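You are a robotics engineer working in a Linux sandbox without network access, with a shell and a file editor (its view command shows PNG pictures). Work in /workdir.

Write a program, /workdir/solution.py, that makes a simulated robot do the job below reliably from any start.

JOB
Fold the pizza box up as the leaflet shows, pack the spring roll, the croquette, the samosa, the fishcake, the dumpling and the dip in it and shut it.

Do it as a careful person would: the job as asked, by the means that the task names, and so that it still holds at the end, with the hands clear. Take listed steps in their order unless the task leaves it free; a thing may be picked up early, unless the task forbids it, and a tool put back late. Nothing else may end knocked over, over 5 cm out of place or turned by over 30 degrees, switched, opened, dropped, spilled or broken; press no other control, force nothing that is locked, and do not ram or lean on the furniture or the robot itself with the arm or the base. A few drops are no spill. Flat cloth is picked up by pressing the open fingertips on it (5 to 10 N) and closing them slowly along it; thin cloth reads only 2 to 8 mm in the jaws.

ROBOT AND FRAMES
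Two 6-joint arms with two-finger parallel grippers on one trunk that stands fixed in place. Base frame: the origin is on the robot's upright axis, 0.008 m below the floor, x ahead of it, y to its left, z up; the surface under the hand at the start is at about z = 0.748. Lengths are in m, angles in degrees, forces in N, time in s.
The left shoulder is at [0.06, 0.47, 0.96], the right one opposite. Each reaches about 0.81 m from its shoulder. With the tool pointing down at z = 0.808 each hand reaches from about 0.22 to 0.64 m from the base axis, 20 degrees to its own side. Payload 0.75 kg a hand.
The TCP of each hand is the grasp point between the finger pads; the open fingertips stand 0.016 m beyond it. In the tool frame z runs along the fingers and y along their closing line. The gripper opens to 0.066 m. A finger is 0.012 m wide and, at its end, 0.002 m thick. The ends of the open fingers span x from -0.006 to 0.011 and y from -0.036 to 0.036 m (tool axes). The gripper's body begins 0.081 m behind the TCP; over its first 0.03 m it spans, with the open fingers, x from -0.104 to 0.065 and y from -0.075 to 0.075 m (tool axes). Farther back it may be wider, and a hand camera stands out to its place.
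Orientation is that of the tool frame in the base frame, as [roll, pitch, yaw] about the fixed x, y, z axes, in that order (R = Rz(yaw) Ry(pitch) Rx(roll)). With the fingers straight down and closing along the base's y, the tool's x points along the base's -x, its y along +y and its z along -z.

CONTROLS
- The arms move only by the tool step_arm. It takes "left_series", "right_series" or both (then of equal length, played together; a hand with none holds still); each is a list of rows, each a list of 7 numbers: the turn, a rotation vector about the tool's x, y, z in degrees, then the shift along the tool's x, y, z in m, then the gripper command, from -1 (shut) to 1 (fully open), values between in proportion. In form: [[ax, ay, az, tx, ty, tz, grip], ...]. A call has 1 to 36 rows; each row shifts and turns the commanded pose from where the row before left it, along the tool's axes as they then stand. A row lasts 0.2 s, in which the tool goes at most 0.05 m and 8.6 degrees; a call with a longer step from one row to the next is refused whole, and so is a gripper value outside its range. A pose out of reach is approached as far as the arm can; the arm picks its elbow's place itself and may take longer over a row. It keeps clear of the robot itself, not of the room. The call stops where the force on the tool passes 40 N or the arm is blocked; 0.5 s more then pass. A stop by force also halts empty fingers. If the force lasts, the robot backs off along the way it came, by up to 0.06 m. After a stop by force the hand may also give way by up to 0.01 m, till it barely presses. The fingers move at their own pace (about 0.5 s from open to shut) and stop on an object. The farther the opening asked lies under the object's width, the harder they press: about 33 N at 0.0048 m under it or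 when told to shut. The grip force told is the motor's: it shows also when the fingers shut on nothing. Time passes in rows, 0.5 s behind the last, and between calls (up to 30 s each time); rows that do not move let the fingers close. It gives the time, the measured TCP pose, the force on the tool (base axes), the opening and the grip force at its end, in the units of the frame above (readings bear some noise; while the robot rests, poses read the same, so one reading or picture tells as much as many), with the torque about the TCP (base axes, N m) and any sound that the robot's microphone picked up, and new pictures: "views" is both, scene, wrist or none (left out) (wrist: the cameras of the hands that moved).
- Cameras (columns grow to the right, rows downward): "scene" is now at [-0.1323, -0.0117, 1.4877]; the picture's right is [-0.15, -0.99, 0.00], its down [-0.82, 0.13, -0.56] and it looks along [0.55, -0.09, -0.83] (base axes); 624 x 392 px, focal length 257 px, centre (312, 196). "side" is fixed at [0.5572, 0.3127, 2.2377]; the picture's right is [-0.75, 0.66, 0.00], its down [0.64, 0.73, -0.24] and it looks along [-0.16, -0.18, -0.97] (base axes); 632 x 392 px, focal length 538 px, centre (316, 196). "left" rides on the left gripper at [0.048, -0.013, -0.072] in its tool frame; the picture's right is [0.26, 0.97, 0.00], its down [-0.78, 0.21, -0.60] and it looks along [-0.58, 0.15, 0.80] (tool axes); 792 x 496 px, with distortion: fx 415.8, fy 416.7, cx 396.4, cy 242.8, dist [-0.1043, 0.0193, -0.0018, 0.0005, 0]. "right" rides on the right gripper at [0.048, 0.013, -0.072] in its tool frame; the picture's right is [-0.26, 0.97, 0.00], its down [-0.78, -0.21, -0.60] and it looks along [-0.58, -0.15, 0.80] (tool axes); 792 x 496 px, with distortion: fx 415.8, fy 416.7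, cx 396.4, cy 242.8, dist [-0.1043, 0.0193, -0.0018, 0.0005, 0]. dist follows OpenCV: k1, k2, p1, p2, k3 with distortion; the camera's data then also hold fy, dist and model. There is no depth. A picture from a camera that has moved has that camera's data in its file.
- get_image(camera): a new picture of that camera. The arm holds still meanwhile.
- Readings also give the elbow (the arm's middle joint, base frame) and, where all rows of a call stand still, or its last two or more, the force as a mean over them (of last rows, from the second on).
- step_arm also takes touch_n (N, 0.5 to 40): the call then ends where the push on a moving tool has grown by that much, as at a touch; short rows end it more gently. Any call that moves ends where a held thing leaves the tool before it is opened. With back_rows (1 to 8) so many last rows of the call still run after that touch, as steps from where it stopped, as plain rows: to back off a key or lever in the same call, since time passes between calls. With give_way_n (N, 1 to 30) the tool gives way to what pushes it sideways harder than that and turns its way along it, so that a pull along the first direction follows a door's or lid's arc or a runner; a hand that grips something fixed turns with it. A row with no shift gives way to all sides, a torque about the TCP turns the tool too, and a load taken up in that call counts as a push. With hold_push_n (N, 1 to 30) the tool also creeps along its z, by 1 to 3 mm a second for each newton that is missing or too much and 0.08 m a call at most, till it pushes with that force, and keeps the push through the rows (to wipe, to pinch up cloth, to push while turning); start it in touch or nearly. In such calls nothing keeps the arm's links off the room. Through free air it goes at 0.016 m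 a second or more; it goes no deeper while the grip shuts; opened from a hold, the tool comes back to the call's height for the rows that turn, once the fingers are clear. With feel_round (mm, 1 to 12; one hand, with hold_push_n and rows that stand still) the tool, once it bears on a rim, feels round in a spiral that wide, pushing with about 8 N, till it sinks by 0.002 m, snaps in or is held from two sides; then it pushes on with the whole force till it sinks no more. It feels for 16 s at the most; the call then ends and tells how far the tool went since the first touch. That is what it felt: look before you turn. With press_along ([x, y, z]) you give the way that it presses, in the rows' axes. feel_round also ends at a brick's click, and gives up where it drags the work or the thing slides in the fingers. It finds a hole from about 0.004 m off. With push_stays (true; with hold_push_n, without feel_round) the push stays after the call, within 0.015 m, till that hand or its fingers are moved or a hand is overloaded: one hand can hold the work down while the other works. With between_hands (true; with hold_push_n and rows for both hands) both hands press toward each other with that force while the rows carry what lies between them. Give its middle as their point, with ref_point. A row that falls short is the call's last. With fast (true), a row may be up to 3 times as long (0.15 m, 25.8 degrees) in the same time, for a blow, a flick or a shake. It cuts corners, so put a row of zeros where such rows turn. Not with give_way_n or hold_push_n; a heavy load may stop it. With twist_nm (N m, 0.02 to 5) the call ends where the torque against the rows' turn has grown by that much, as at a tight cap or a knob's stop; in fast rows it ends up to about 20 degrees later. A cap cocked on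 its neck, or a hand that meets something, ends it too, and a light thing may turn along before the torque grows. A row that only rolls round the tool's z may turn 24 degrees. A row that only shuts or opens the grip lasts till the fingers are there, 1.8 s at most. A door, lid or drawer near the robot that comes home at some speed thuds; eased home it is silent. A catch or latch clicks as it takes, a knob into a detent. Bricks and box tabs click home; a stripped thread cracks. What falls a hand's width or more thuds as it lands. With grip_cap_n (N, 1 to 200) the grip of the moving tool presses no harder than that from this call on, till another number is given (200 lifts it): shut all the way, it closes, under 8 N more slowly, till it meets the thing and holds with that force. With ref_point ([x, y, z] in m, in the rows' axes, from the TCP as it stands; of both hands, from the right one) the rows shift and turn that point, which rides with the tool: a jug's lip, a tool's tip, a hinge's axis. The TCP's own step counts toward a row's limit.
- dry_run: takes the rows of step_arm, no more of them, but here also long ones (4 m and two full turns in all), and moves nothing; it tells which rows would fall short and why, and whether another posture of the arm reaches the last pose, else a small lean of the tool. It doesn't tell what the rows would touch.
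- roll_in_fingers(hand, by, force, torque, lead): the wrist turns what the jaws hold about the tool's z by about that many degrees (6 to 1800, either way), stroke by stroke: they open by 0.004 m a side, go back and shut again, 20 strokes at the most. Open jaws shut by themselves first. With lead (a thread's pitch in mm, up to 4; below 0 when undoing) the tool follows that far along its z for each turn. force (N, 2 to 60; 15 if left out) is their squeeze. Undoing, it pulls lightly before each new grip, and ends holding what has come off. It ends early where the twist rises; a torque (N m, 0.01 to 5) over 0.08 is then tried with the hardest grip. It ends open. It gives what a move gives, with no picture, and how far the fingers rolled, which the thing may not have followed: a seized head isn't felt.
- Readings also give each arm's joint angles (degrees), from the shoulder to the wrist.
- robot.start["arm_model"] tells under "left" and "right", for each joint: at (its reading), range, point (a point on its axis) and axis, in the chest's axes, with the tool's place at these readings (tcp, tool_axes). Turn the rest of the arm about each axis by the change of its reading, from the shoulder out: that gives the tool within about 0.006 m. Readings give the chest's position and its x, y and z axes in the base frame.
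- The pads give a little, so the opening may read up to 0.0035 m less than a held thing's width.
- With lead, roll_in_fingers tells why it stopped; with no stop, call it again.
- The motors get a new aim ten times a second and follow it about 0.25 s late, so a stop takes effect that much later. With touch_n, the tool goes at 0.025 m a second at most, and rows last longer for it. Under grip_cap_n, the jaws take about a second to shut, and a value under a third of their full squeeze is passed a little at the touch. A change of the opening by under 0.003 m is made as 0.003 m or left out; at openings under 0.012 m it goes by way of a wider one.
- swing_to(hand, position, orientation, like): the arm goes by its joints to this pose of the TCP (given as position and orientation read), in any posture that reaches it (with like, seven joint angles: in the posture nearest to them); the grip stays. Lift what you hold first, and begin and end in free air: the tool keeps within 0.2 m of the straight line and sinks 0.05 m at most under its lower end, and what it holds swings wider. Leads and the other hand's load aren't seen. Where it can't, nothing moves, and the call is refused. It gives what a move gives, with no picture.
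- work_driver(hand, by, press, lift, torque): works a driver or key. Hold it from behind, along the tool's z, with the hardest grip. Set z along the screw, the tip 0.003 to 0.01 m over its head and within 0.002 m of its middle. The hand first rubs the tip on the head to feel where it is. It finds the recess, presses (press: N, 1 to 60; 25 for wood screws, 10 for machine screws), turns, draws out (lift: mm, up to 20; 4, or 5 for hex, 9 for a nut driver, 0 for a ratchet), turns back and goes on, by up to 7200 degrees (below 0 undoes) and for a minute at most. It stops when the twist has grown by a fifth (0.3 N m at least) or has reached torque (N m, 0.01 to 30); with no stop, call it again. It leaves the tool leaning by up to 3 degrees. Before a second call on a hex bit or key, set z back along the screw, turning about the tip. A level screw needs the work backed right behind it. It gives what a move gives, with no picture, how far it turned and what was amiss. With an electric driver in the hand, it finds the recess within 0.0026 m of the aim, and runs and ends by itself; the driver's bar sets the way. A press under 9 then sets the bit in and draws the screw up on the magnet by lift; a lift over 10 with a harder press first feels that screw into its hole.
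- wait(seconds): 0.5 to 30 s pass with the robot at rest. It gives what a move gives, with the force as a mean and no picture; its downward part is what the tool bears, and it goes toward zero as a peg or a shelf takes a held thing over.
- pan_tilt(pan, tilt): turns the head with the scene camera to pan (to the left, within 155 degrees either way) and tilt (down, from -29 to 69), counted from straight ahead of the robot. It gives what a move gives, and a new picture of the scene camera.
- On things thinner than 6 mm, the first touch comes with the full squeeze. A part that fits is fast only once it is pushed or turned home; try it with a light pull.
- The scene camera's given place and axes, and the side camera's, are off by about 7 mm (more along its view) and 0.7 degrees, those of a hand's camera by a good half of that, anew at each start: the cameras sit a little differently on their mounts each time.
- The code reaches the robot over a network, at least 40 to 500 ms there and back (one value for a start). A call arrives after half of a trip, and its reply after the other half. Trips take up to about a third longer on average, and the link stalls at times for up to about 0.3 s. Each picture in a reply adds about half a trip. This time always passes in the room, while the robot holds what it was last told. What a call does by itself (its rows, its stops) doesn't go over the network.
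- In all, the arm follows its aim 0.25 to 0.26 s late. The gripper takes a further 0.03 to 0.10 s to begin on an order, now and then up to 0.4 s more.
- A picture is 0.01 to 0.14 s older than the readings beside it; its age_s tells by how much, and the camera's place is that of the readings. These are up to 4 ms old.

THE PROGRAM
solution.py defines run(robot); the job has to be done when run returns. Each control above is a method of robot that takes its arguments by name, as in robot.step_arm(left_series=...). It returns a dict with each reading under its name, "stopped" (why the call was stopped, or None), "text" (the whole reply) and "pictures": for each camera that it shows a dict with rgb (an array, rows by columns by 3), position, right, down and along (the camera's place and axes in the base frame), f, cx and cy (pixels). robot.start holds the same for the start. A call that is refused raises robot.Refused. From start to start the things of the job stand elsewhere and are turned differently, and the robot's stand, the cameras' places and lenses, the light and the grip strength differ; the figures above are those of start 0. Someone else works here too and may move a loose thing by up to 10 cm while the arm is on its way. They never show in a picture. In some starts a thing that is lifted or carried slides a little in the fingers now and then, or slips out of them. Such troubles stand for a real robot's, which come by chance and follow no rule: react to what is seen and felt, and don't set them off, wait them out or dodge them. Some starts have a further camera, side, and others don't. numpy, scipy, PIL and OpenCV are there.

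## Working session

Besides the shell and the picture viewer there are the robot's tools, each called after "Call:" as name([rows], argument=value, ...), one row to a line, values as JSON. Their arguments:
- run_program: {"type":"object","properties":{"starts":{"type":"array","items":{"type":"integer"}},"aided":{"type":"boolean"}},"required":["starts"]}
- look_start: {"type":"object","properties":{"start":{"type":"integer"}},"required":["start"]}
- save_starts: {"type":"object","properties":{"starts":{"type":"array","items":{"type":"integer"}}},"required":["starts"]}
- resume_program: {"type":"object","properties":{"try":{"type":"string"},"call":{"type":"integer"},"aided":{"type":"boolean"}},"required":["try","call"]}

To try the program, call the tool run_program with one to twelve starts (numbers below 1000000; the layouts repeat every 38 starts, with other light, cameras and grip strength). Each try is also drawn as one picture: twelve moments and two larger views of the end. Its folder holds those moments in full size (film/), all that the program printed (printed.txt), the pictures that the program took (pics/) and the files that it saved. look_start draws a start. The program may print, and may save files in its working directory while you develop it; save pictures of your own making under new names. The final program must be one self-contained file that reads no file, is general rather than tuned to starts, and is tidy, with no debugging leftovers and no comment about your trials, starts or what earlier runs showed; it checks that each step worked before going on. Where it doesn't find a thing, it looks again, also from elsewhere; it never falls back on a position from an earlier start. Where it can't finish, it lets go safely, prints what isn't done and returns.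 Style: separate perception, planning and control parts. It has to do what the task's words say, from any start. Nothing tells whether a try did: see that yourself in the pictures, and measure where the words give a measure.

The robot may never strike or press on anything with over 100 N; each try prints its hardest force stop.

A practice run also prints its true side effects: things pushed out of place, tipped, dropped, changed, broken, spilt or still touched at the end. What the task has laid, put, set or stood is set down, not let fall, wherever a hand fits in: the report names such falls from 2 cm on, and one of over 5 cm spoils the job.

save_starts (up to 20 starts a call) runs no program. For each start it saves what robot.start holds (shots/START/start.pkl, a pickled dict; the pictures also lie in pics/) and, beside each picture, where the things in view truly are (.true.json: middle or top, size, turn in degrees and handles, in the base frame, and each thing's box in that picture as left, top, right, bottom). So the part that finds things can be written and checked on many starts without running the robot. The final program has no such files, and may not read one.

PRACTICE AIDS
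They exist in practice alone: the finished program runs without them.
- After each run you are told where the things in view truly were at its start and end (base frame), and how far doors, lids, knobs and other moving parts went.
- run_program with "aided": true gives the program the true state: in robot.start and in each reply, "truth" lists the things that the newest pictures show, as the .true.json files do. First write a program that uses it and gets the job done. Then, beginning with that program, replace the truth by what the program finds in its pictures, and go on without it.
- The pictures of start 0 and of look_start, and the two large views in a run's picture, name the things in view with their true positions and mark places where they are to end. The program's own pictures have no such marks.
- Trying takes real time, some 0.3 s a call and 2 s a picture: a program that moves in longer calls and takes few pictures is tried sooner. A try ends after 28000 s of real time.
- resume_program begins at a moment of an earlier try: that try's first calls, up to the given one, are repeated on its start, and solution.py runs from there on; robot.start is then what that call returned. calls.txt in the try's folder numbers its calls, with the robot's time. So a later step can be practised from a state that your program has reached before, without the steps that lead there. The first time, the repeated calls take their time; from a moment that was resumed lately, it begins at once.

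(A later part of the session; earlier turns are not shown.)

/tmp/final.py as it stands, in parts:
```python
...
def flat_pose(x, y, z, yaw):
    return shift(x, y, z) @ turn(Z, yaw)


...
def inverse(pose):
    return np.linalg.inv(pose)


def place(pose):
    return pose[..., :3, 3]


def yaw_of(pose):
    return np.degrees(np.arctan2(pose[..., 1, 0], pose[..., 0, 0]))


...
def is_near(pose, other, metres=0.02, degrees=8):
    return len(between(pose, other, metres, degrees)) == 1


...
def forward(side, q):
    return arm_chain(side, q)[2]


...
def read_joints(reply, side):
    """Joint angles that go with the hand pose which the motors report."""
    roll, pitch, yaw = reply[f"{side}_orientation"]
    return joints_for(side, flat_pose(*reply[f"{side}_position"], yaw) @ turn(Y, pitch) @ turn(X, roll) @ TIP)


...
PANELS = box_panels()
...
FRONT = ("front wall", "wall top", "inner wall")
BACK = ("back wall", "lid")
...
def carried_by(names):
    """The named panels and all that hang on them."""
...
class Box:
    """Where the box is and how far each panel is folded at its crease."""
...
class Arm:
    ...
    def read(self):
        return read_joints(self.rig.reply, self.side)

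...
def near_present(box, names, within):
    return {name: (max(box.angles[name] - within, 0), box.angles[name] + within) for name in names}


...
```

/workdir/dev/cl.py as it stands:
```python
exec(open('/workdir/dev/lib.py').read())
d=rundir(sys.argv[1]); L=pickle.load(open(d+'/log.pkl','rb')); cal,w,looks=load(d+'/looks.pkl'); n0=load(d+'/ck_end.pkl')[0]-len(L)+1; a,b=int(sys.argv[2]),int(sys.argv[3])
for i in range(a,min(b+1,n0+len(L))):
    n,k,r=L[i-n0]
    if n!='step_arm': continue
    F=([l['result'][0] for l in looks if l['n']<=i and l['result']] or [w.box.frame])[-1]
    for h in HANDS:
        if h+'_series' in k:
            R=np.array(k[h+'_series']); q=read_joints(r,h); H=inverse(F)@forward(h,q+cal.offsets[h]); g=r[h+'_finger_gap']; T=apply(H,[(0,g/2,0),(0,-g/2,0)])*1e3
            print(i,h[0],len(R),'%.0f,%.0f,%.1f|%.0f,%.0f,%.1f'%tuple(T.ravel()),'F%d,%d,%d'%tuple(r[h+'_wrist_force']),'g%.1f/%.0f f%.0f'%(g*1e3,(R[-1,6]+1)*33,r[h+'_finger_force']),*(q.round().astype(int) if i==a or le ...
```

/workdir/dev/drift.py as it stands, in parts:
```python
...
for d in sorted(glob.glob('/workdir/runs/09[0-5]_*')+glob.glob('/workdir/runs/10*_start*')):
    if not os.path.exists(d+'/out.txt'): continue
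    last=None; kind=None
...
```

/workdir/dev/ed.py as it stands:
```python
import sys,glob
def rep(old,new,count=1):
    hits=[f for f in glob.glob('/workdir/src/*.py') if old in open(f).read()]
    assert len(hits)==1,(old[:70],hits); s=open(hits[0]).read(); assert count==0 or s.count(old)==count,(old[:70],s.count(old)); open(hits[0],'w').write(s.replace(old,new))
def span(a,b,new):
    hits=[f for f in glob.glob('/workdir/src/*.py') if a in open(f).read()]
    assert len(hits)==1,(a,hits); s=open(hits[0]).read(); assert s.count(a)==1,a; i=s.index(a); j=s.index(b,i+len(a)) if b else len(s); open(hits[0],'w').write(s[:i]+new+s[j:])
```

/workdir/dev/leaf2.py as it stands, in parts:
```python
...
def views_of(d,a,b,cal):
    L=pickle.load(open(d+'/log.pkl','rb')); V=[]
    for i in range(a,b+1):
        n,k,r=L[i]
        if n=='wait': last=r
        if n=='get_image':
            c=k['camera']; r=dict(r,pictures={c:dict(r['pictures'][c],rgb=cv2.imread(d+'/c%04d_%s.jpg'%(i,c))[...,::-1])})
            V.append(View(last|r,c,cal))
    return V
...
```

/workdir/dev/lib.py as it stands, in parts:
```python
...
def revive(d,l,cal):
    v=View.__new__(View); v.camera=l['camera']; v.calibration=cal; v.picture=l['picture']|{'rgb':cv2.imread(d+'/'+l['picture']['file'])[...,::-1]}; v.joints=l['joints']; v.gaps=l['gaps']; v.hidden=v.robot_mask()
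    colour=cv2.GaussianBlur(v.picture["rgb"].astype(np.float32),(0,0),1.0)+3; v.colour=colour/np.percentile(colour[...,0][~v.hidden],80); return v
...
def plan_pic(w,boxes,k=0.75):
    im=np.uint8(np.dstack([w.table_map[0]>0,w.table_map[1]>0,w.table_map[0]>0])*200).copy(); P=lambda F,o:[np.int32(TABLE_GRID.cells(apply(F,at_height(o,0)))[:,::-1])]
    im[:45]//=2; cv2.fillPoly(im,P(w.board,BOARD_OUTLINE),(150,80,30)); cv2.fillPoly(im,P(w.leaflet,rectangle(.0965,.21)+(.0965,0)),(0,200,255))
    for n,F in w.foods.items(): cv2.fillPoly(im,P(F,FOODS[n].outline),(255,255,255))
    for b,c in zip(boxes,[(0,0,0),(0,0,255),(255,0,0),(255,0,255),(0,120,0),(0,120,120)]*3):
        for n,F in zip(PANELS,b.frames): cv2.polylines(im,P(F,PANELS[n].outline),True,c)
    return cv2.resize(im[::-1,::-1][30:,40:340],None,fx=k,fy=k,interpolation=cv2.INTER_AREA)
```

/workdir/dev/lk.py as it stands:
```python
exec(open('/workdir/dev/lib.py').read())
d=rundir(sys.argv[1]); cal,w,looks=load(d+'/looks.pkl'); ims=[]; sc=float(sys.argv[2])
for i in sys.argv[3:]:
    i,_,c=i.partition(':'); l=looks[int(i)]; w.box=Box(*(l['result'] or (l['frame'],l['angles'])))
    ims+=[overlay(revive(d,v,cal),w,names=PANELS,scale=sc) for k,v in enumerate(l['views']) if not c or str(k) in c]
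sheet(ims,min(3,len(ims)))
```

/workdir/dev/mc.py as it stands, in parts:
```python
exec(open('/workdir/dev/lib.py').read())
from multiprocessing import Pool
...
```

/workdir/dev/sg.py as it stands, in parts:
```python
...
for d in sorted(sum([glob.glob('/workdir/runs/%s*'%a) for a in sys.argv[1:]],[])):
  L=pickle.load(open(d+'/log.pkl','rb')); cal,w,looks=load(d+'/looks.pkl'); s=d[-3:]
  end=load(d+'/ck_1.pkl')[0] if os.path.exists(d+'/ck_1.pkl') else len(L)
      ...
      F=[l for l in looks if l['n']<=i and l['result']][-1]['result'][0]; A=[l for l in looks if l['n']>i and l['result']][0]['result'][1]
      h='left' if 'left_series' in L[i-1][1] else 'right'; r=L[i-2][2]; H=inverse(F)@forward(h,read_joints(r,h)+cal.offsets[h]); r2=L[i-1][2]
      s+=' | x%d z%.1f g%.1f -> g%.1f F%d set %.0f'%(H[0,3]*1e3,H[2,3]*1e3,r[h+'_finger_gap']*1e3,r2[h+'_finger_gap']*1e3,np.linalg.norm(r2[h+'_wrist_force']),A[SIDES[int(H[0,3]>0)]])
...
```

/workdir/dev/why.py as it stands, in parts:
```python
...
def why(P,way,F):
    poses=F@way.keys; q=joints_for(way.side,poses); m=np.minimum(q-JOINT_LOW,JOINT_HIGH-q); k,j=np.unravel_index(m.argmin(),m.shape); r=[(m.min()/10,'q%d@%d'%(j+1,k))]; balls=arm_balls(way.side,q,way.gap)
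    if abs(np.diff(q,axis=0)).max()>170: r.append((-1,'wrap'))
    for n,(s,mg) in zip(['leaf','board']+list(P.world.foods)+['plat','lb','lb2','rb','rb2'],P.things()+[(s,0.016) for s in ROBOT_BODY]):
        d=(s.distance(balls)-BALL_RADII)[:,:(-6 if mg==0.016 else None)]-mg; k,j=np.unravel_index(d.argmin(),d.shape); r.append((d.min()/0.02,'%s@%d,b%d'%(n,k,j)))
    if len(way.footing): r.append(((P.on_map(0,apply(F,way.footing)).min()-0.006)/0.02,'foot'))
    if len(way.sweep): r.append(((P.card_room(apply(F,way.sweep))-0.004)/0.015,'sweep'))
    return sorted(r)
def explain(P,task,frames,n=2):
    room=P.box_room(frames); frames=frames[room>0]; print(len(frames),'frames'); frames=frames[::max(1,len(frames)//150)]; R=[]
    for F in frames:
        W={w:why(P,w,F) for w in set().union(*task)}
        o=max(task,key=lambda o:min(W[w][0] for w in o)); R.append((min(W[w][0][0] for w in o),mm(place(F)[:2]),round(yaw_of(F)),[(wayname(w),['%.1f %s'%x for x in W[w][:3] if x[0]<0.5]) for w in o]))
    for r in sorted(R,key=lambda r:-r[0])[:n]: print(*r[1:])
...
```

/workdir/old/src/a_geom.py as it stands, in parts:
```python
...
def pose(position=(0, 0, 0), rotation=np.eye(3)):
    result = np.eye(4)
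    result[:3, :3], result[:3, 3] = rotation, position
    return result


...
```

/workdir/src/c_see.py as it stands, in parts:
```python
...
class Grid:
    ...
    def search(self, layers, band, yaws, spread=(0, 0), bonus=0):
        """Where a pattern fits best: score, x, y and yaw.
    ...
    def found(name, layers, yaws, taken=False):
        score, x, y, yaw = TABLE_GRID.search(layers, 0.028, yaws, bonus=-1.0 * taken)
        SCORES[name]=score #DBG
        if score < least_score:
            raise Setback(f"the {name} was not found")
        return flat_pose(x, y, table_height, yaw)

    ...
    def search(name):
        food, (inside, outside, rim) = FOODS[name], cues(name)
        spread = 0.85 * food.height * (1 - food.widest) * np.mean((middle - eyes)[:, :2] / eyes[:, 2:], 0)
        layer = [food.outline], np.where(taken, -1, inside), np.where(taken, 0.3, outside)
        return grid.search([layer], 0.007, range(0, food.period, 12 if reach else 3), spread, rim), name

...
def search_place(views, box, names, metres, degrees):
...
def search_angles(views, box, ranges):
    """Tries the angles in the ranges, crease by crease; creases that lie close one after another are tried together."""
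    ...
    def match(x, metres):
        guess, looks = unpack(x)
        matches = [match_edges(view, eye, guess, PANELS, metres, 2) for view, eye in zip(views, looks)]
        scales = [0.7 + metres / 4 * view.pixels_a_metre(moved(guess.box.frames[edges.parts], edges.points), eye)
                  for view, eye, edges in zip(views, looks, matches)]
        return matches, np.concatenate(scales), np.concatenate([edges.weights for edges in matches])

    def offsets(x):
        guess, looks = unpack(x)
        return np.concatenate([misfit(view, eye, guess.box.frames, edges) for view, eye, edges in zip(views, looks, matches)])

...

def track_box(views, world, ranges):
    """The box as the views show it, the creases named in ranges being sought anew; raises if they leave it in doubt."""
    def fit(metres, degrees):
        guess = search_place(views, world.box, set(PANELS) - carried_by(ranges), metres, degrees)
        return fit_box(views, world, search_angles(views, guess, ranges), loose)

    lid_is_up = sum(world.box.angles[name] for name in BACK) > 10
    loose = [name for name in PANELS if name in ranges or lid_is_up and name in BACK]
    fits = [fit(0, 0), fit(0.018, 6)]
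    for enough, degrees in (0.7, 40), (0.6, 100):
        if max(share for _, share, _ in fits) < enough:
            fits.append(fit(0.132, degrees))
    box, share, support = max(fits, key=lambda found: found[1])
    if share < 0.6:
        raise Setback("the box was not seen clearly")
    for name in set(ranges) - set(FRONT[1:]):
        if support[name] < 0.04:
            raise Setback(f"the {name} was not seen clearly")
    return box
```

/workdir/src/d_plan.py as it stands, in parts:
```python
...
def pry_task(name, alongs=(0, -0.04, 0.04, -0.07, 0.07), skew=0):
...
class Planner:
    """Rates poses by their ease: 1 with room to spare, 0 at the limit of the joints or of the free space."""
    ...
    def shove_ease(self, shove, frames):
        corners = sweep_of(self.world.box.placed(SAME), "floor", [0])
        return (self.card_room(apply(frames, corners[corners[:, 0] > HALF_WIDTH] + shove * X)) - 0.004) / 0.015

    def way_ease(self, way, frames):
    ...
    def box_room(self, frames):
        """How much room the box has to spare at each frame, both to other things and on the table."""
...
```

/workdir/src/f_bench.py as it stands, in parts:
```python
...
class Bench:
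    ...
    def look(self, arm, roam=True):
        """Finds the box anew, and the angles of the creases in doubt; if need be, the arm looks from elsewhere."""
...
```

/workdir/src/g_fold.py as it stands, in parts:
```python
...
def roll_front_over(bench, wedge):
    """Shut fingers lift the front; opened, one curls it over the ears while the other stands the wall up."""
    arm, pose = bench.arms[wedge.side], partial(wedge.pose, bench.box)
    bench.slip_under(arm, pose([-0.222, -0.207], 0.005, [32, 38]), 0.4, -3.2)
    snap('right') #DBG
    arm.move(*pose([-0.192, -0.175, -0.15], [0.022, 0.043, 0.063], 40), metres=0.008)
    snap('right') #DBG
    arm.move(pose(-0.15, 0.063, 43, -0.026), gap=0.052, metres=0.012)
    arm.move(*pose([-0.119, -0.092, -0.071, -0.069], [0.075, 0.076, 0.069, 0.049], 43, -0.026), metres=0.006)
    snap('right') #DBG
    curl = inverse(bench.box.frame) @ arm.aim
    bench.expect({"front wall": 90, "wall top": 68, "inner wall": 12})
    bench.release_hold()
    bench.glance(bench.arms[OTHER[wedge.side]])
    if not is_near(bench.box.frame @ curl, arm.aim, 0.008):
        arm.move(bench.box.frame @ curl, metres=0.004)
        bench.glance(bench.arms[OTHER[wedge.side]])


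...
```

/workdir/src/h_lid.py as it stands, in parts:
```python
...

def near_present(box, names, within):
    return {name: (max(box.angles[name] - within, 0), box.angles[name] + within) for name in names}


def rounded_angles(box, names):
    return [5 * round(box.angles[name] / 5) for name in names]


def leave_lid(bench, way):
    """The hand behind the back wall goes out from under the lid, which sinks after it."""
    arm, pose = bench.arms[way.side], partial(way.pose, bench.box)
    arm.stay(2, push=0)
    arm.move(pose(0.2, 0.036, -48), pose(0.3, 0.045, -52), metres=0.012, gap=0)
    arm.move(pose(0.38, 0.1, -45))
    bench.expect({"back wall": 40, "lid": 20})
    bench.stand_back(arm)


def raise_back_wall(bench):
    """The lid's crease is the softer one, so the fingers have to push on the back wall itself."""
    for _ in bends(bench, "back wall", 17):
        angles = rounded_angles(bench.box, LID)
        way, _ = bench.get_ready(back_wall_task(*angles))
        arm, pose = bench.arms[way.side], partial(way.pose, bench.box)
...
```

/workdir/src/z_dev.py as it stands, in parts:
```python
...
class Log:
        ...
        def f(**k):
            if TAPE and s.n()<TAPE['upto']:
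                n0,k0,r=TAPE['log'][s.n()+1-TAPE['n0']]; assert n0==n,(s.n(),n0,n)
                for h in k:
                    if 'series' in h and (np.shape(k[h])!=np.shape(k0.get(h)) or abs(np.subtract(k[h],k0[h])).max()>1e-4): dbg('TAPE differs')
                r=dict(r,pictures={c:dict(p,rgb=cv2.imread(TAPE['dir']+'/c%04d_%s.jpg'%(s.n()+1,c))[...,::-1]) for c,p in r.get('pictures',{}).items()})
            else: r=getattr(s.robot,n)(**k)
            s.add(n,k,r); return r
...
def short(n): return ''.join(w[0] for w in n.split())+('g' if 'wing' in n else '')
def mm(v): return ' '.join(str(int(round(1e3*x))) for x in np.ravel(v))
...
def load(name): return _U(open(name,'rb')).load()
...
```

View /tmp/m.png

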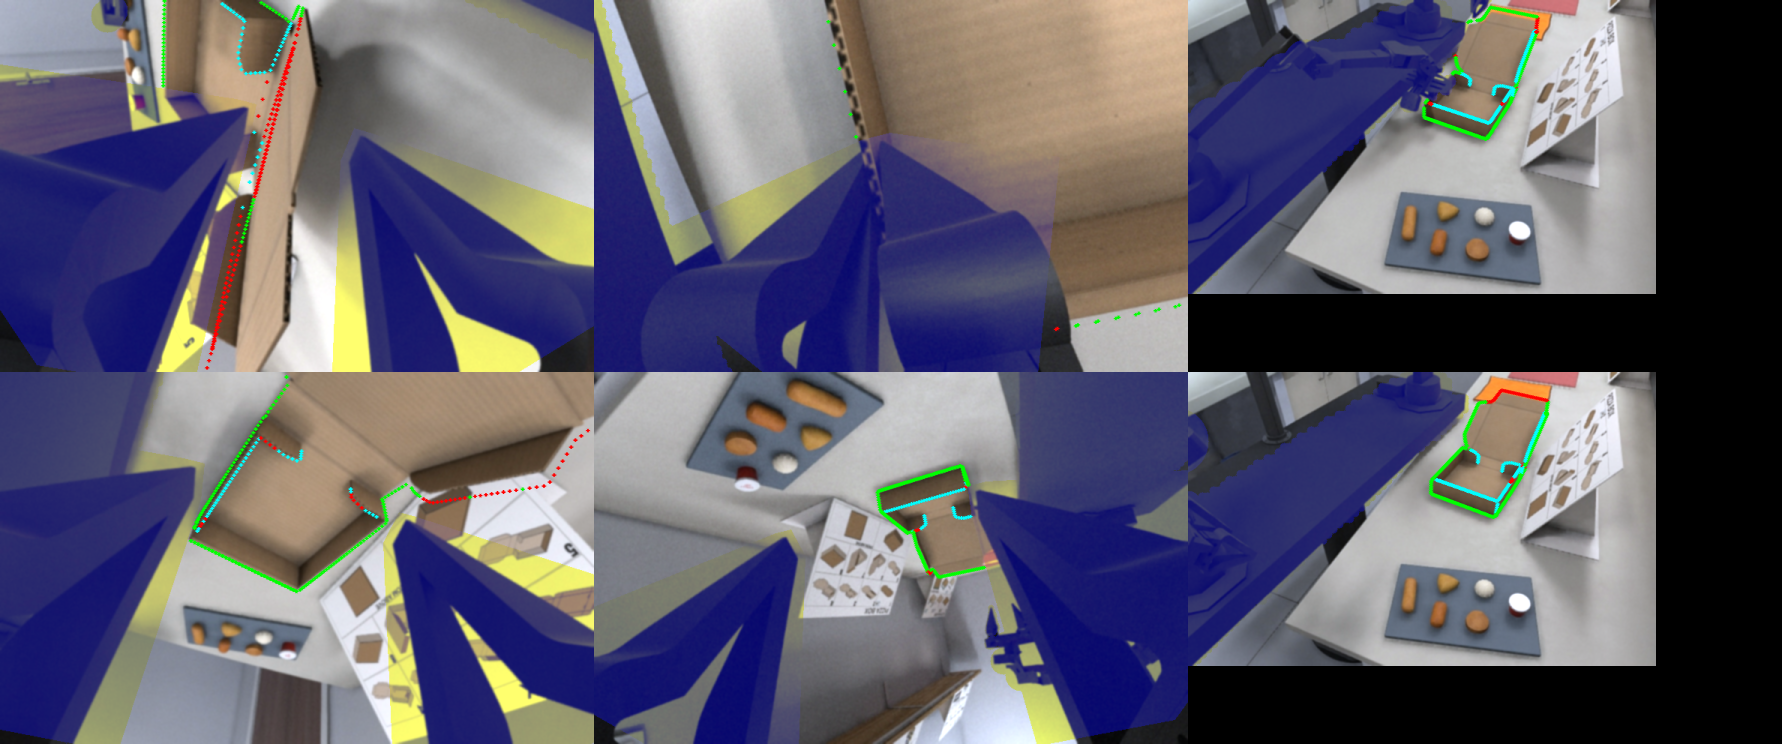

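```bash
cd /workdir && rm -f /tmp/m.png; python3 dev/lk.py 101_409 0.7 44 45 46 47:0 54; python3 dev/cl.py 101_409 581 613
```

```text
582 r 3 -64,-223,11.8|-64,-223,11.8 F-3,-2,2 g0.0/0 f16 
583 r 1 -66,-222,13.2|-66,-222,13.2 F4,5,-3 g0.0/0 f16 
584 r 1 -68,-221,13.4|-68,-221,13.4 F4,5,-3 g0.0/0 f16 
585 l 2 -102,41,29.5|-100,41,29.5 F2,-2,6 g2.1/0 f20 
586 l 7 -102,44,50.9|-100,44,50.9 F2,-2,-2 g2.1/0 f20 
587 r 5 -69,-211,1.1|-69,-211,1.1 F0,-1,3 g0.0/0 f16 
588 l 5 -100,45,36.7|-98,45,36.7 F-5,10,21 g2.4/0 f20 
589 l 3 -100,44,35.3|-98,44,35.3 F-3,6,22 g2.1/0 f20 
590 l 3 -102,44,35.0|-100,44,35.0 F2,2,8 g2.1/0 f20 
591 l 3 -102,44,35.0|-100,44,35.0 F2,1,12 g2.1/0 f20 
592 r 12 -70,-150,61.1|-70,-150,61.1 F-3,-6,1 g0.0/0 f16 
593 r 3 -70,-149,64.3|-70,-187,28.8 F4,6,-3 g52.2/52 f0 
594 r 19 -71,-70,48.2|-71,-108,12.6 F-3,-6,2 g52.2/52 f0 
595 l 2 -104,41,38.1|-102,41,38.1 F0,0,-4 g2.1/0 f20 
596 l 3 -121,39,38.7|-81,39,39.0 F0,0,-3 g40.2/40 f0 
597 l 5 -123,40,118.6|-83,40,118.7 F0,0,-1 g40.2/40 f0 
601 l 15 64,-71,86.8|64,-133,87.0 F-7,4,0 g62.1/62 f0 
602 l 1 74,-66,82.6|74,-128,82.6 F-7,5,0 g62.1/62 f0 
603 l 1 67,-72,86.1|67,-134,86.3 F8,-6,0 g62.1/62 f0 
604 l 1 69,-70,86.2|68,-132,86.2 F5,-3,0 g62.1/62 f0 
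605 l 5 69,-69,51.4|68,-131,50.8 F1,-1,2 g62.1/62 f0 
606 l 5 64,-66,23.1|64,-128,22.0 F-2,2,0 g62.1/62 f0 
607 l 4 67,-64,22.9|67,-106,22.2 F4,-3,-3 g41.1/40 f0 
608 l 4 68,-69,13.4|68,-104,12.8 F-3,2,1 g35.1/35 f0 
609 l 4 70,-78,12.1|70,-109,12.0 F-6,5,1 g30.9/31 f0 
610 l 3 72,-82,7.5|72,-109,7.5 F-1,2,1 g27.9/29 f0 
611 l 3 70,-86,5.9|70,-108,5.9 F-7,5,1 g21.9/22 f0 
612 r 5 -70,-133,117.0|-70,-171,81.2 F3,6,-2 g52.2/52 f0 
613 l 12 71,-101,9.8|71,-103,9.8 F8,-5,-3 g2.1/0 f20 
```

View /tmp/m.png

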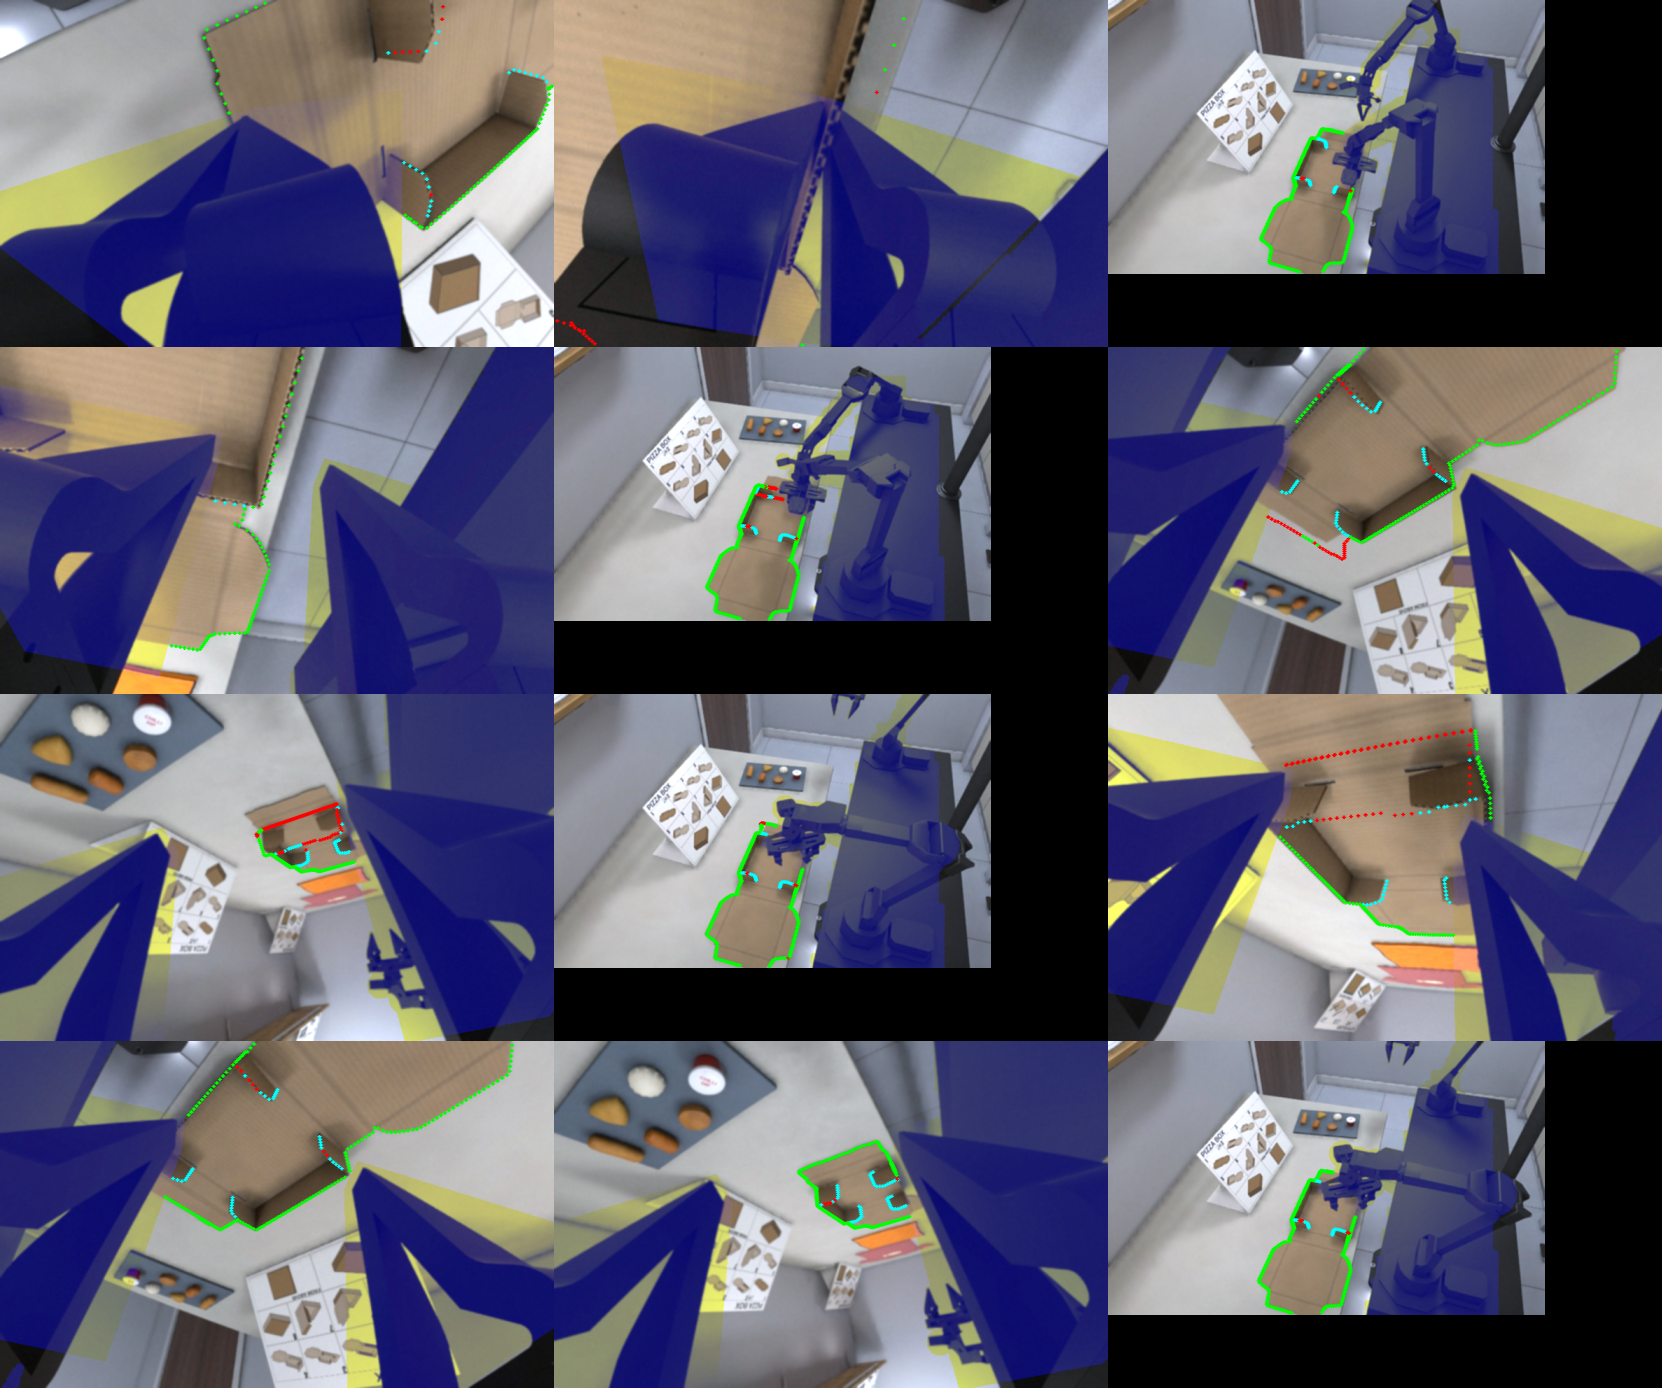

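```bash
cd /workdir && cat > dev/wedge.py <<'E'
exec(open('/workdir/dev/lib.py').read())
import re as RE
for d in sorted(glob.glob('/workdir/runs/09[045]_*')+glob.glob('/workdir/runs/1*_start*')):
    if not os.path.exists(d+'/out.txt') or len(sys.argv)>1 and sys.argv[1] not in d: continue
    T=open(d+'/out.txt').read().split('\n'); I=[i for i,l in enumerate(T) if RE.search(r'ready r\[-?0.068',l)]
    if not I: continue
    L=pickle.load(open(d+'/log.pkl','rb')); cal,w,looks=load(d+'/looks.pkl'); n0=load(d+'/ck_end.pkl')[0]-len(L)+1
    for i in I:
        a=int(RE.match(r'\[(\d+)',T[i])[1]); F=[l['result'][0] for l in looks if l['n']<=a and l['result']][-1]; seq=[]
        for j in range(a,a+25):
            n,k,r=L[j-n0]
            if n!='step_arm': continue
            h='left' if 'left_series' in k else 'right'; seq.append((h[0],place(inverse(F)@forward(h,read_joints(r,h)+cal.offsets[h]))*1e3))
        s=''.join(x[0] for x in seq); p=s.index('llr')
        nxt=[l for l in T[i+1:] if 'HEARD' in l or 'EXC' in l or 'ready' in l][0]
        print(d[-12:].replace('start',''),'tip y%.0f z%.0f holder y%.0f>%.0f>%.0f z%.0f>%.0f>%.0f'%(*seq[p+2][1][1:],*[seq[p+e][1][c] for c in (1,2) for e in (0,1,3)]),'ok' if 'click' in nxt else nxt[-50:])
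E
python3 dev/wedge.py; cat /tmp/mc1.txt | wc -l; grep FAIL /tmp/mc1.txt
```

```text
/090_28 tip y-210 z5 holder y40>43>40 z31>51>31 ok
/090_29 tip y-208 z4 holder y40>43>40 z32>53>33 ok
/090_32 tip y-207 z6 holder y41>45>43 z30>49>31 ok
/090_33 tip y-209 z5 holder y41>43>40 z30>49>30 ok
/090_35 tip y-207 z3 holder y43>46>42 z32>51>33 ok
/090_36 tip y-207 z5 holder y3>6>4 z30>51>31 ok
/090_76 tip y-209 z4 holder y44>46>44 z30>48>30 ok
/090_77 tip y-208 z5 holder y42>45>41 z30>49>30 ok
/090_78 tip y-208 z3 holder y44>46>45 z29>49>30 ok
/090_79 tip y-211 z4 holder y40>43>40 z31>52>33 ok
/090_80 tip y-209 z4 holder y42>44>42 z29>50>30 ok
095_310 tip y-208 z3 holder y43>45>43 z31>51>32 ok
095_311 tip y-207 z3 holder y42>45>41 z31>52>32 ok
095_312 tip y-208 z8 holder y44>45>43 z29>49>30 ok
095_313 tip y-208 z3 holder y43>46>44 z28>48>28 ok
095_314 tip y-205 z7 holder y41>44>41 z31>52>33 ok
095_316 tip y-208 z5 holder y41>44>40 z29>48>29 ok
095_317 tip y-207 z2 holder y45>47>44 z30>49>31 ok
095_318 tip y-209 z4 holder y41>44>43 z30>50>30 ok
095_324 tip y-207 z4 holder y43>47>43 z30>50>31 ok
095_325 tip y-210 z2 holder y39>42>39 z30>50>31 ok
095_329 tip y-207 z7 holder y38>42>41 z30>50>30 ady r[-0.068,0] l[ns,-0.04,0,1] l[0.068,0] l[0,90]
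095_329 tip y-211 z4 holder y36>38>36 z30>50>32 ady r[-0.068,0] l[ns,-0.04,0,1] l[0.068,0] l[0,90]
095_329 tip y-206 z5 holder y33>36>34 z30>50>30 he fingers do not get down beside the front wall')
095_329 tip y-208 z3 holder y36>39>35 z30>48>30 he fingers do not get down beside the front wall')
095_329 tip y-208 z4 holder y38>41>37 z29>47>29 he fingers do not get down beside the front wall')
095_329 tip y-208 z3 holder y38>42>38 z30>49>30 he fingers do not get down beside the front wall')
095_329 tip y-208 z2 holder y36>39>35 z29>48>29 he fingers do not get down beside the front wall')
095_329 tip y-206 z5 holder y37>38>35 z28>48>28 he fingers do not get down beside the front wall')
095_331 tip y-209 z1 holder y3>5>1 z31>54>32 ok
100_343 tip y-208 z4 holder y42>45>42 z31>52>33 ok
100_344 tip y-209 z3 holder y43>44>42 z32>53>33 he fingers do not get down beside the front wall')
100_344 tip y-211 z5 holder y41>43>41 z28>47>28 ok
100_345 tip y-207 z5 holder y0>4>1 z30>50>30 ok
100_346 tip y-208 z7 holder y41>43>41 z30>50>30 ok
100_347 tip y-208 z4 holder y43>46>42 z30>51>31 ok
100_358 tip y-209 z5 holder y42>43>41 z29>50>30 ok
100_359 tip y-208 z2 holder y43>44>40 z29>47>29 ok
100_360 tip y-209 z6 holder y40>43>40 z31>50>32 ok
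100_379 tip y-206 z6 holder y43>47>44 z31>52>32 ok
101_402 tip y-209 z5 holder y42>43>40 z31>51>33 ok
101_403 tip y-207 z5 holder y43>43>41 z31>51>32 ok
101_404 tip y-209 z5 holder y44>46>44 z29>48>29 ok
101_406 tip y-208 z3 holder y5>7>5 z29>50>29 ok
101_408 tip y-209 z5 holder y0>3>-1 z30>51>30 ok
101_409 tip y-211 z1 holder y41>44>45 z29>51>37  Setback('the inner wall slipped out of the jaws')
101_409 tip y-210 z3 holder y44>45>41 z33>54>34 ok
101_410 tip y-208 z6 holder y44>46>44 z30>50>31 ok
101_411 tip y-209 z2 holder y42>44>41 z29>48>30 ok
101_412 tip y-208 z3 holder y42>45>42 z28>48>29 ok
101_414 tip y-208 z7 holder y39>42>40 z28>48>29 ok
40
090_77 L1 #0:  SLIDE[29,29,15] frppppo [37,30,12] n-1 [37,30,12]  [37,30,12] r0<none><none> FAIL p 28s
```

```bash
cd /workdir && cat dev/reg.py; grep -h "look.*FAIL" runs/09[045]_*/out.txt runs/10*/out.txt | sed 's/.*FAIL//; s/ box -\?[0-9].*//' | sort | uniq -c; grep -c "look.*FAIL" runs/095_*/out.txt runs/10*/out.txt | grep -v ":0" | tr '\n' ' '; grep -B6 -A10 "do not get down" runs/100_start344/out.txt | cut -c1-150;  python3 dev/cl.py 100_344 $(grep "do not get down" runs/100_start344/out.txt | sed 's/\[\([0-9]*\)\].*/\1/' | awk '{print $1-22,$1+2}')
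```

```text
exec(open('/workdir/dev/lib.py').read())
from multiprocessing import Pool
_fb=fit_box; SH=[]
def fit_box(*a,**k):
    r=_fb(*a,**k); SH.append(round(r[1],2)); return r
def one(a):
    r,i=a; d=rundir(r); cal,w,looks=load(d+'/looks.pkl'); l=looks[i]; w.box=Box(l['frame'],l['angles']); views=[revive(d,v,cal) for v in l['views']]; SH.clear(); t=time.time(); T=l['truth']
    try: b=track_box(views,w,l['ranges'])
    except Setback as e: return r,i,'FAIL '+str(e),list(SH),time.time()-t
    bad=''
    for n in l['ranges']:
        if n in T and abs(T[n]['now']-b.angles[n])>4: bad+=' %s=%d/%d'%(short(n),b.angles[n],T[n]['now'])
    if 'pizza box' in T:
        e=(place(b.frame)-T['pizza box']['centre'])[:2]; e0=np.median([(place(k['result'][0])-k['truth']['pizza box']['centre'])[:2] for k in looks if k['result'] and 'pizza box' in k['truth']],0)
        if np.linalg.norm(e-e0)>0.0035: bad+=' pos '+mm(e-e0)
    return r,i,bad,list(SH),time.time()-t
if __name__=='__main__':
    J=[]
    for a in sys.argv[1:]:
        r,_,k=a.partition(':'); n=len(load(rundir(r)+'/looks.pkl')[2]); J+=[(r,i) for i in (eval('np.r_[%s]'%k) if k else range(n))]
    R=Pool(2).map(one,J,1)
    for r,i,bad,sh,t in R:
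        if bad or len(R)<12: print(r,i,bad,*sh)
    print(len(R),'looks; share pct',np.percentile([max(x[3]) for x in R if not x[2]] or [0],[0,10,50,90]),'time %.1f'%np.mean([x[4] for x in R]))
     16  the box was not seen clearly
      2  the far back ear was not seen clearly
      3  the far front ear was not seen clearly
      2  the far side was not seen clearly
      8  the front wall was not seen clearly
     13  the lid flap was not seen clearly
      3  the near back ear was not seen clearly
      3  the near front ear was not seen clearly
     14  the near side was not seen clearly
runs/095_start310/out.txt:1 runs/095_start317/out.txt:2 runs/095_start318/out.txt:3 runs/095_start325/out.txt:1 runs/095_start329/out.txt:1 runs/095_start331/out.txt:1 runs/100_start345/out.txt:2 runs/100_start358/out.txt:2 runs/100_start360/out.txt:1 runs/100_start379/out.txt:1 runs/101_start395/out.txt:1 runs/101_start402/out.txt:1 runs/101_start403/out.txt:4 runs/101_start406/out.txt:1 runs/101_start408/out.txt:3 runs/101_start409/out.txt:12 runs/101_start410/out.txt:2 runs/101_start411/out.txt:1 runs/101_start412/out.txt:2 runs/101_start414/out.txt:1 [653] CK 2 t=1315 real=1399
[662] look 45 box 412 238 y-7.8
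[675] look 46 box 420 236 y-7.2
[675] ready r[-0.068,0] l[ns,-0.04,0,1] l[0.068,0] l[0,90]
[693] look 47 box 421 248 y-5.5
[697] look 48 box 421 257 y-5.6
[709] EXC [('fold_front', 2265), ('pinch_front', 2216), ('sink_to', 2209)] Setback('the fingers do not get down beside the front wall')
[723] look 49 box 417 252 y-6.0 fw=52 wt=73 iw=94
[728] look 50 box 418 251 y-6.0
[739] look 51 box 428 251 y-5.1
[739] ready r[-0.068,0] l[ns,-0.04,0,1] l[0.068,0] l[0,90]
[757] look 52 box 423 257 y-4.4
[764] STOPPED stopped in row 4 (left hand): the held thing left the tool; the commanded pose is now the measured one
[775] HEARD click, click
[792] CK 3 t=1562 real=1687
[792] MOVE l[ns,0,0,1] to 413 225 0
[797] look 53 box 416 263 y-4.6
687 r 19 -63,-67,59.1|-63,-105,22.9 F-7,-16,11 g52.2/52 f1 60 57 60 38 25 36 
688 l 2 -111,46,33.6|-109,46,33.5 F1,3,-7 g2.0/0 f29 
689 l 3 -129,41,36.7|-89,41,36.8 F0,0,-3 g40.0/40 f0 
690 l 4 -131,42,115.9|-91,42,116.0 F0,0,-3 g40.0/40 f0 
694 r 3 -68,-65,56.5|-68,-102,20.5 F-5,-9,6 g51.9/52 f0 
698 l 15 64,-71,88.4|64,-133,88.4 F-7,6,0 g61.8/62 f0 
699 l 1 70,-68,81.8|69,-130,81.7 F-6,5,1 g61.8/62 f0 
700 l 1 71,-68,88.2|71,-130,88.5 F7,-4,-1 g61.8/62 f0 
701 l 1 66,-68,79.8|66,-130,79.3 F-4,4,0 g61.8/62 f0 
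702 l 1 70,-71,87.4|70,-133,87.6 F0,0,-3 g61.8/62 f0 
703 l 5 71,-73,55.8|71,-135,56.2 F1,-1,1 g61.8/62 f0 
704 l 4 70,-73,37.6|70,-135,37.8 F-1,2,9 g61.8/62 f0 
705 l 4 69,-72,35.9|69,-113,36.0 F1,-1,-1 g40.9/40 f5 
706 l 4 70,-77,27.5|70,-112,27.6 F-5,3,8 g34.2/35 f1 
707 l 4 72,-83,21.2|72,-112,21.4 F-8,5,6 g29.6/31 f1 
708 l 3 74,-86,15.9|74,-113,16.1 F-6,5,5 g27.8/29 f3 
709 l 3 75,-89,16.0|74,-112,16.2 F-8,6,6 g22.9/22 f7 
710 l 3 74,-79,13.8|74,-122,14.2 F-6,6,3 g42.9/43 f1 
711 l 2 73,-78,39.8|73,-121,39.8 F0,1,-4 g43.2/43 f2 
```

```bash
cd /workdir && python3 - <<'E'
exec(open('dev/ed.py').read())
rep('''def near_present(box, names, within):
    return {name: (max(box.angles[name] - within, 0), box.angles[name] + within) for name in names}


''','')
rep('''def track_box(views, world, ranges):
    """The box as the views show it, the creases named in ranges being sought anew; raises if they leave it in doubt."""
    def fit(metres, degrees):
        guess = search_place(views, world.box, set(PANELS) - carried_by(ranges), metres, degrees)
        return fit_box(views, world, search_angles(views, guess, ranges), loose)

    lid_is_up = sum(world.box.angles[name] for name in BACK) > 10
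    loose = [name for name in PANELS if name in ranges or lid_is_up and name in BACK]
    fits = [fit(0, 0), fit(0.018, 6)]
    for enough, degrees in (0.7, 40), (0.6, 100):
        if max(share for _, share, _ in fits) < enough:
            fits.append(fit(0.132, degrees))
    box, share, support = max(fits, key=lambda found: found[1])
''','''def near_present(box, names, within):
    return {name: (max(box.angles[name] - within, 0), box.angles[name] + within) for name in names}


def track_box(views, world, ranges):
    """The box as the views show it, the creases named in ranges being sought anew; raises if they leave it in doubt."""
    def fit(metres, degrees, sought=ranges, handicap=0.0):
        guess = search_place(views, world.box, set(PANELS) - carried_by(sought), metres, degrees)
        box, share, support = fit_box(views, world, search_angles(views, guess, sought), loose)
        return box, share - handicap, support

    lid_is_up = sum(world.box.angles[name] for name in BACK) > 10
    loose = [name for name in PANELS if name in ranges or lid_is_up and name in BACK]
    fits = [fit(0, 0), fit(0.018, 6)]
    if "front wall" in ranges:  # it may have fallen back flat
        fits.append(fit(0.018, 6, dict.fromkeys(FRONT, (0, 12))))
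    if lid_is_up and "lid" not in ranges:  # it may have been brushed
        fits.append(fit(0.018, 6, ranges | near_present(world.box, BACK, 30), 0.05))
    for enough, degrees in (0.7, 40), (0.6, 100):
        if max(share for _, share, _ in fits) < enough:
            fits.append(fit(0.132, degrees))
    box, share, support = max(fits, key=lambda found: found[1])
''')
rep("pose([-0.222, -0.207], 0.005, [32, 38])","pose([-0.222, -0.205], 0.005, [32, 38])")
E
cat > dev/reg2.py <<'E'
exec(open('/workdir/dev/lib.py').read())
from multiprocessing import Pool
_fb=fit_box; SH=[]
def fit_box(*a,**k):
    r=_fb(*a,**k); SH.append('%.2f(%s)'%(r[1],','.join('%d'%r[0].angles[n] for n in a[3]))); return r
def one(a):
    d,i=a; cal,w,looks=load(d+'/looks.pkl'); l=looks[i]; w.box=Box(l['frame'],l['angles']); views=[revive(d,v,cal) for v in l['views']]; SH.clear(); t=time.time()
    try: b=track_box(views,w,l['ranges'])
    except Setback as e: return d,i,'FAIL '+str(e)+('' if l['result'] is None else ' NEW'),list(SH),time.time()-t
    if l['result'] is None: bad='now ok'
    else:
        o=Box(*l['result']); bad=' '.join('%s=%d/%d'%(short(n),b.angles[n],o.angles[n]) for n in PANELS if abs(b.angles[n]-o.angles[n])>4)+('' if is_near(b.frame,o.frame,0.003,1.5) else ' pos '+mm(place(b.frame)-place(o.frame)))
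    return d,i,bad,list(SH),time.time()-t
if __name__=='__main__':
    J=[(d,i) for g in sys.argv[2:] for d in sorted(glob.glob('/workdir/runs/'+g+'*')) for i,l in enumerate(load(d+'/looks.pkl')[2]) if eval(sys.argv[1])]
    print(len(J)); T=[]
    for d,i,bad,sh,t in Pool(2).imap(one,J):
        T.append(t)
        if bad: print(d.split('/')[-1].replace('start',''),i,bad,*sh,flush=True)
    print('time %.1f'%np.mean(T))
E
sleep 500; wc -l /tmp/mc1.txt; grep FAIL /tmp/mc1.txt
```

```text
121 /tmp/mc1.txt
090_77 L1 #0:  SLIDE[29,29,15] frppppo [37,30,12] n-1 [37,30,12]  [37,30,12] r0<none><none> FAIL p 28s
090_77 L1 #1:  SLIDE[29,29,15] frrrrppo [37,30,8] n0 [37,30,12] r0 [37,30,12] r0 [37,30,12] r0 [37,30,12] r0<none><none> FAIL p 39s
```

```bash
cd /workdir && grep -c . /tmp/mc1.txt; grep -E "[a-zA-Z]-?[01]|none" /tmp/mc1.txt | sed 's/^[0-9]*_//' | awk -F': ' '$2 ~ /[a-zA-Z]-?0|-1[a-z ]|none/' | cut -c1-190; cat > /tmp/t.py <<'E'
exec(open('/workdir/dev/why.py').read())
for k in 0,1:
    w,cal=load('/tmp/mc_77_%d.pkl'%k); P=Planner(w,cal); F=w.box.frame; t=pry_task('near side')
    print(mm(place(F)),yaw_of(F),P.shove_ease(0.009,F[None]),max(P.way_ease(o[0],F[None])[0] for o in t),P.box_room(F[None]))
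    print(sorted([why(P,o[0],F)[:2] for o in t])[-2:])
    x,y,yaw=np.reshape(np.meshgrid(np.arange(0.3,0.55,0.006),np.arange(0.1,0.5,0.0125),range(-48,49,4)),(3,-1)); G=flat_pose(x,y,F[2,3],yaw)
    explain(P,t,G,4)
cv2.imwrite('/tmp/m.png',plan_pic(w,[w.box],3))
E
rm -f /tmp/m.png; python3 /tmp/t.py
```

```text
121
77 L1 #0:  SLIDE[29,29,15] frppppo [37,30,12] n-1 [37,30,12]  [37,30,12] r0<none><none> FAIL p 28s
343 L1 #0: frrppoo [38,40,-16] nrrp [38,40,-16] p0po [36,25,0] eeeeRLwwf [31,7,-8] {rrrrrr}C 8s
48 L10 #0: frrrpp [39,42,-24] onrrrppoo [38,29,-8] eee [35,30,0] e [38,29,-8] R0 [38,20,0] Lwwf [36,14,8] {lllrr>lr}C 12s
20 L20 #0:  SLIDE[30,29,-12] frrrppoo [39,42,16] nrrr [41,39,8] pppo [37,30,-8] e0eee [36,30,-4] R [40,21,0] Lwwf [35,19,-8] {lllr>lr>lr}C 24s
65 L27 #0: frppo [37,34,16] n-1 SLIDE[38,29,14] r SLIDE[39,20,15] p SLIDE[39,22,13] po [35,26,0] eeeeR1 [34,14,0] Lw [31,16,-8] wf [31,9,-8] {rrr>lrrr}C 24s
331 L27 #0: frrpppo [36,35,16] n0r1 [37,27,16] p0 SLIDE[38,25,16] po [34,22,8] ee [35,34,-8] e [35,27,8] eR [38,25,8] Lwwf [34,14,-8] {rr>lr>lrrr}C 48s
77 L1 #1:  SLIDE[29,29,15] frrrrppo [37,30,8] n0 [37,30,12] r0 [37,30,12] r0 [37,30,12] r0 [37,30,12] r0<none><none> FAIL p 39s
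375 301 745 11.439145210482222 [-0.175] -0.01571876226742902 [-0.002]
[[(np.float64(-0.01571876226742902), 'plat@2,b17'), (np.float64(0.36548453440809964), 'q6@0')], [(np.float64(-0.01571876226742902), 'plat@2,b23'), (np.float64(1.4046787929689315), 'sweep')]]
345 frames
378 462 -12 [('l[ns,-0.07,0,-1]', ['0.1 plat@2,b19', '0.2 q5@2', '0.3 lb@0,b19'])]
378 487 -12 [('l[ns,-0.07,0,-1]', ['0.1 plat@2,b19', '0.4 q5@2'])]
378 475 -12 [('l[ns,-0.07,0,1]', ['0.1 plat@2,b21', '0.4 q5@2'])]
372 450 -12 [('l[ns,-0.07,0,1]', ['-0.1 plat@2,b21', '0.1 q5@2', '0.2 lb@0,b21'])]
374 304 745 12.238916753782505 [-0.199] -0.019649139353621146 [-0.003]
[[(np.float64(-0.019649139353632248), 'plat@2,b23'), (np.float64(1.2058805991901884), 'sweep')], [(np.float64(-0.019649139353621146), 'plat@2,b17'), (np.float64(0.28889324889645707), 'q6@0')]]
345 frames
378 462 -12 [('l[ns,-0.07,0,-1]', ['0.1 plat@2,b19', '0.2 q5@2', '0.3 lb@0,b19'])]
378 487 -12 [('l[ns,-0.07,0,-1]', ['0.1 plat@2,b19', '0.4 q5@2'])]
378 475 -12 [('l[ns,-0.07,0,1]', ['0.1 plat@2,b21', '0.4 q5@2'])]
372 450 -12 [('l[ns,-0.07,0,1]', ['-0.1 plat@2,b21', '0.1 q5@2', '0.2 lb@0,b21'])]
```

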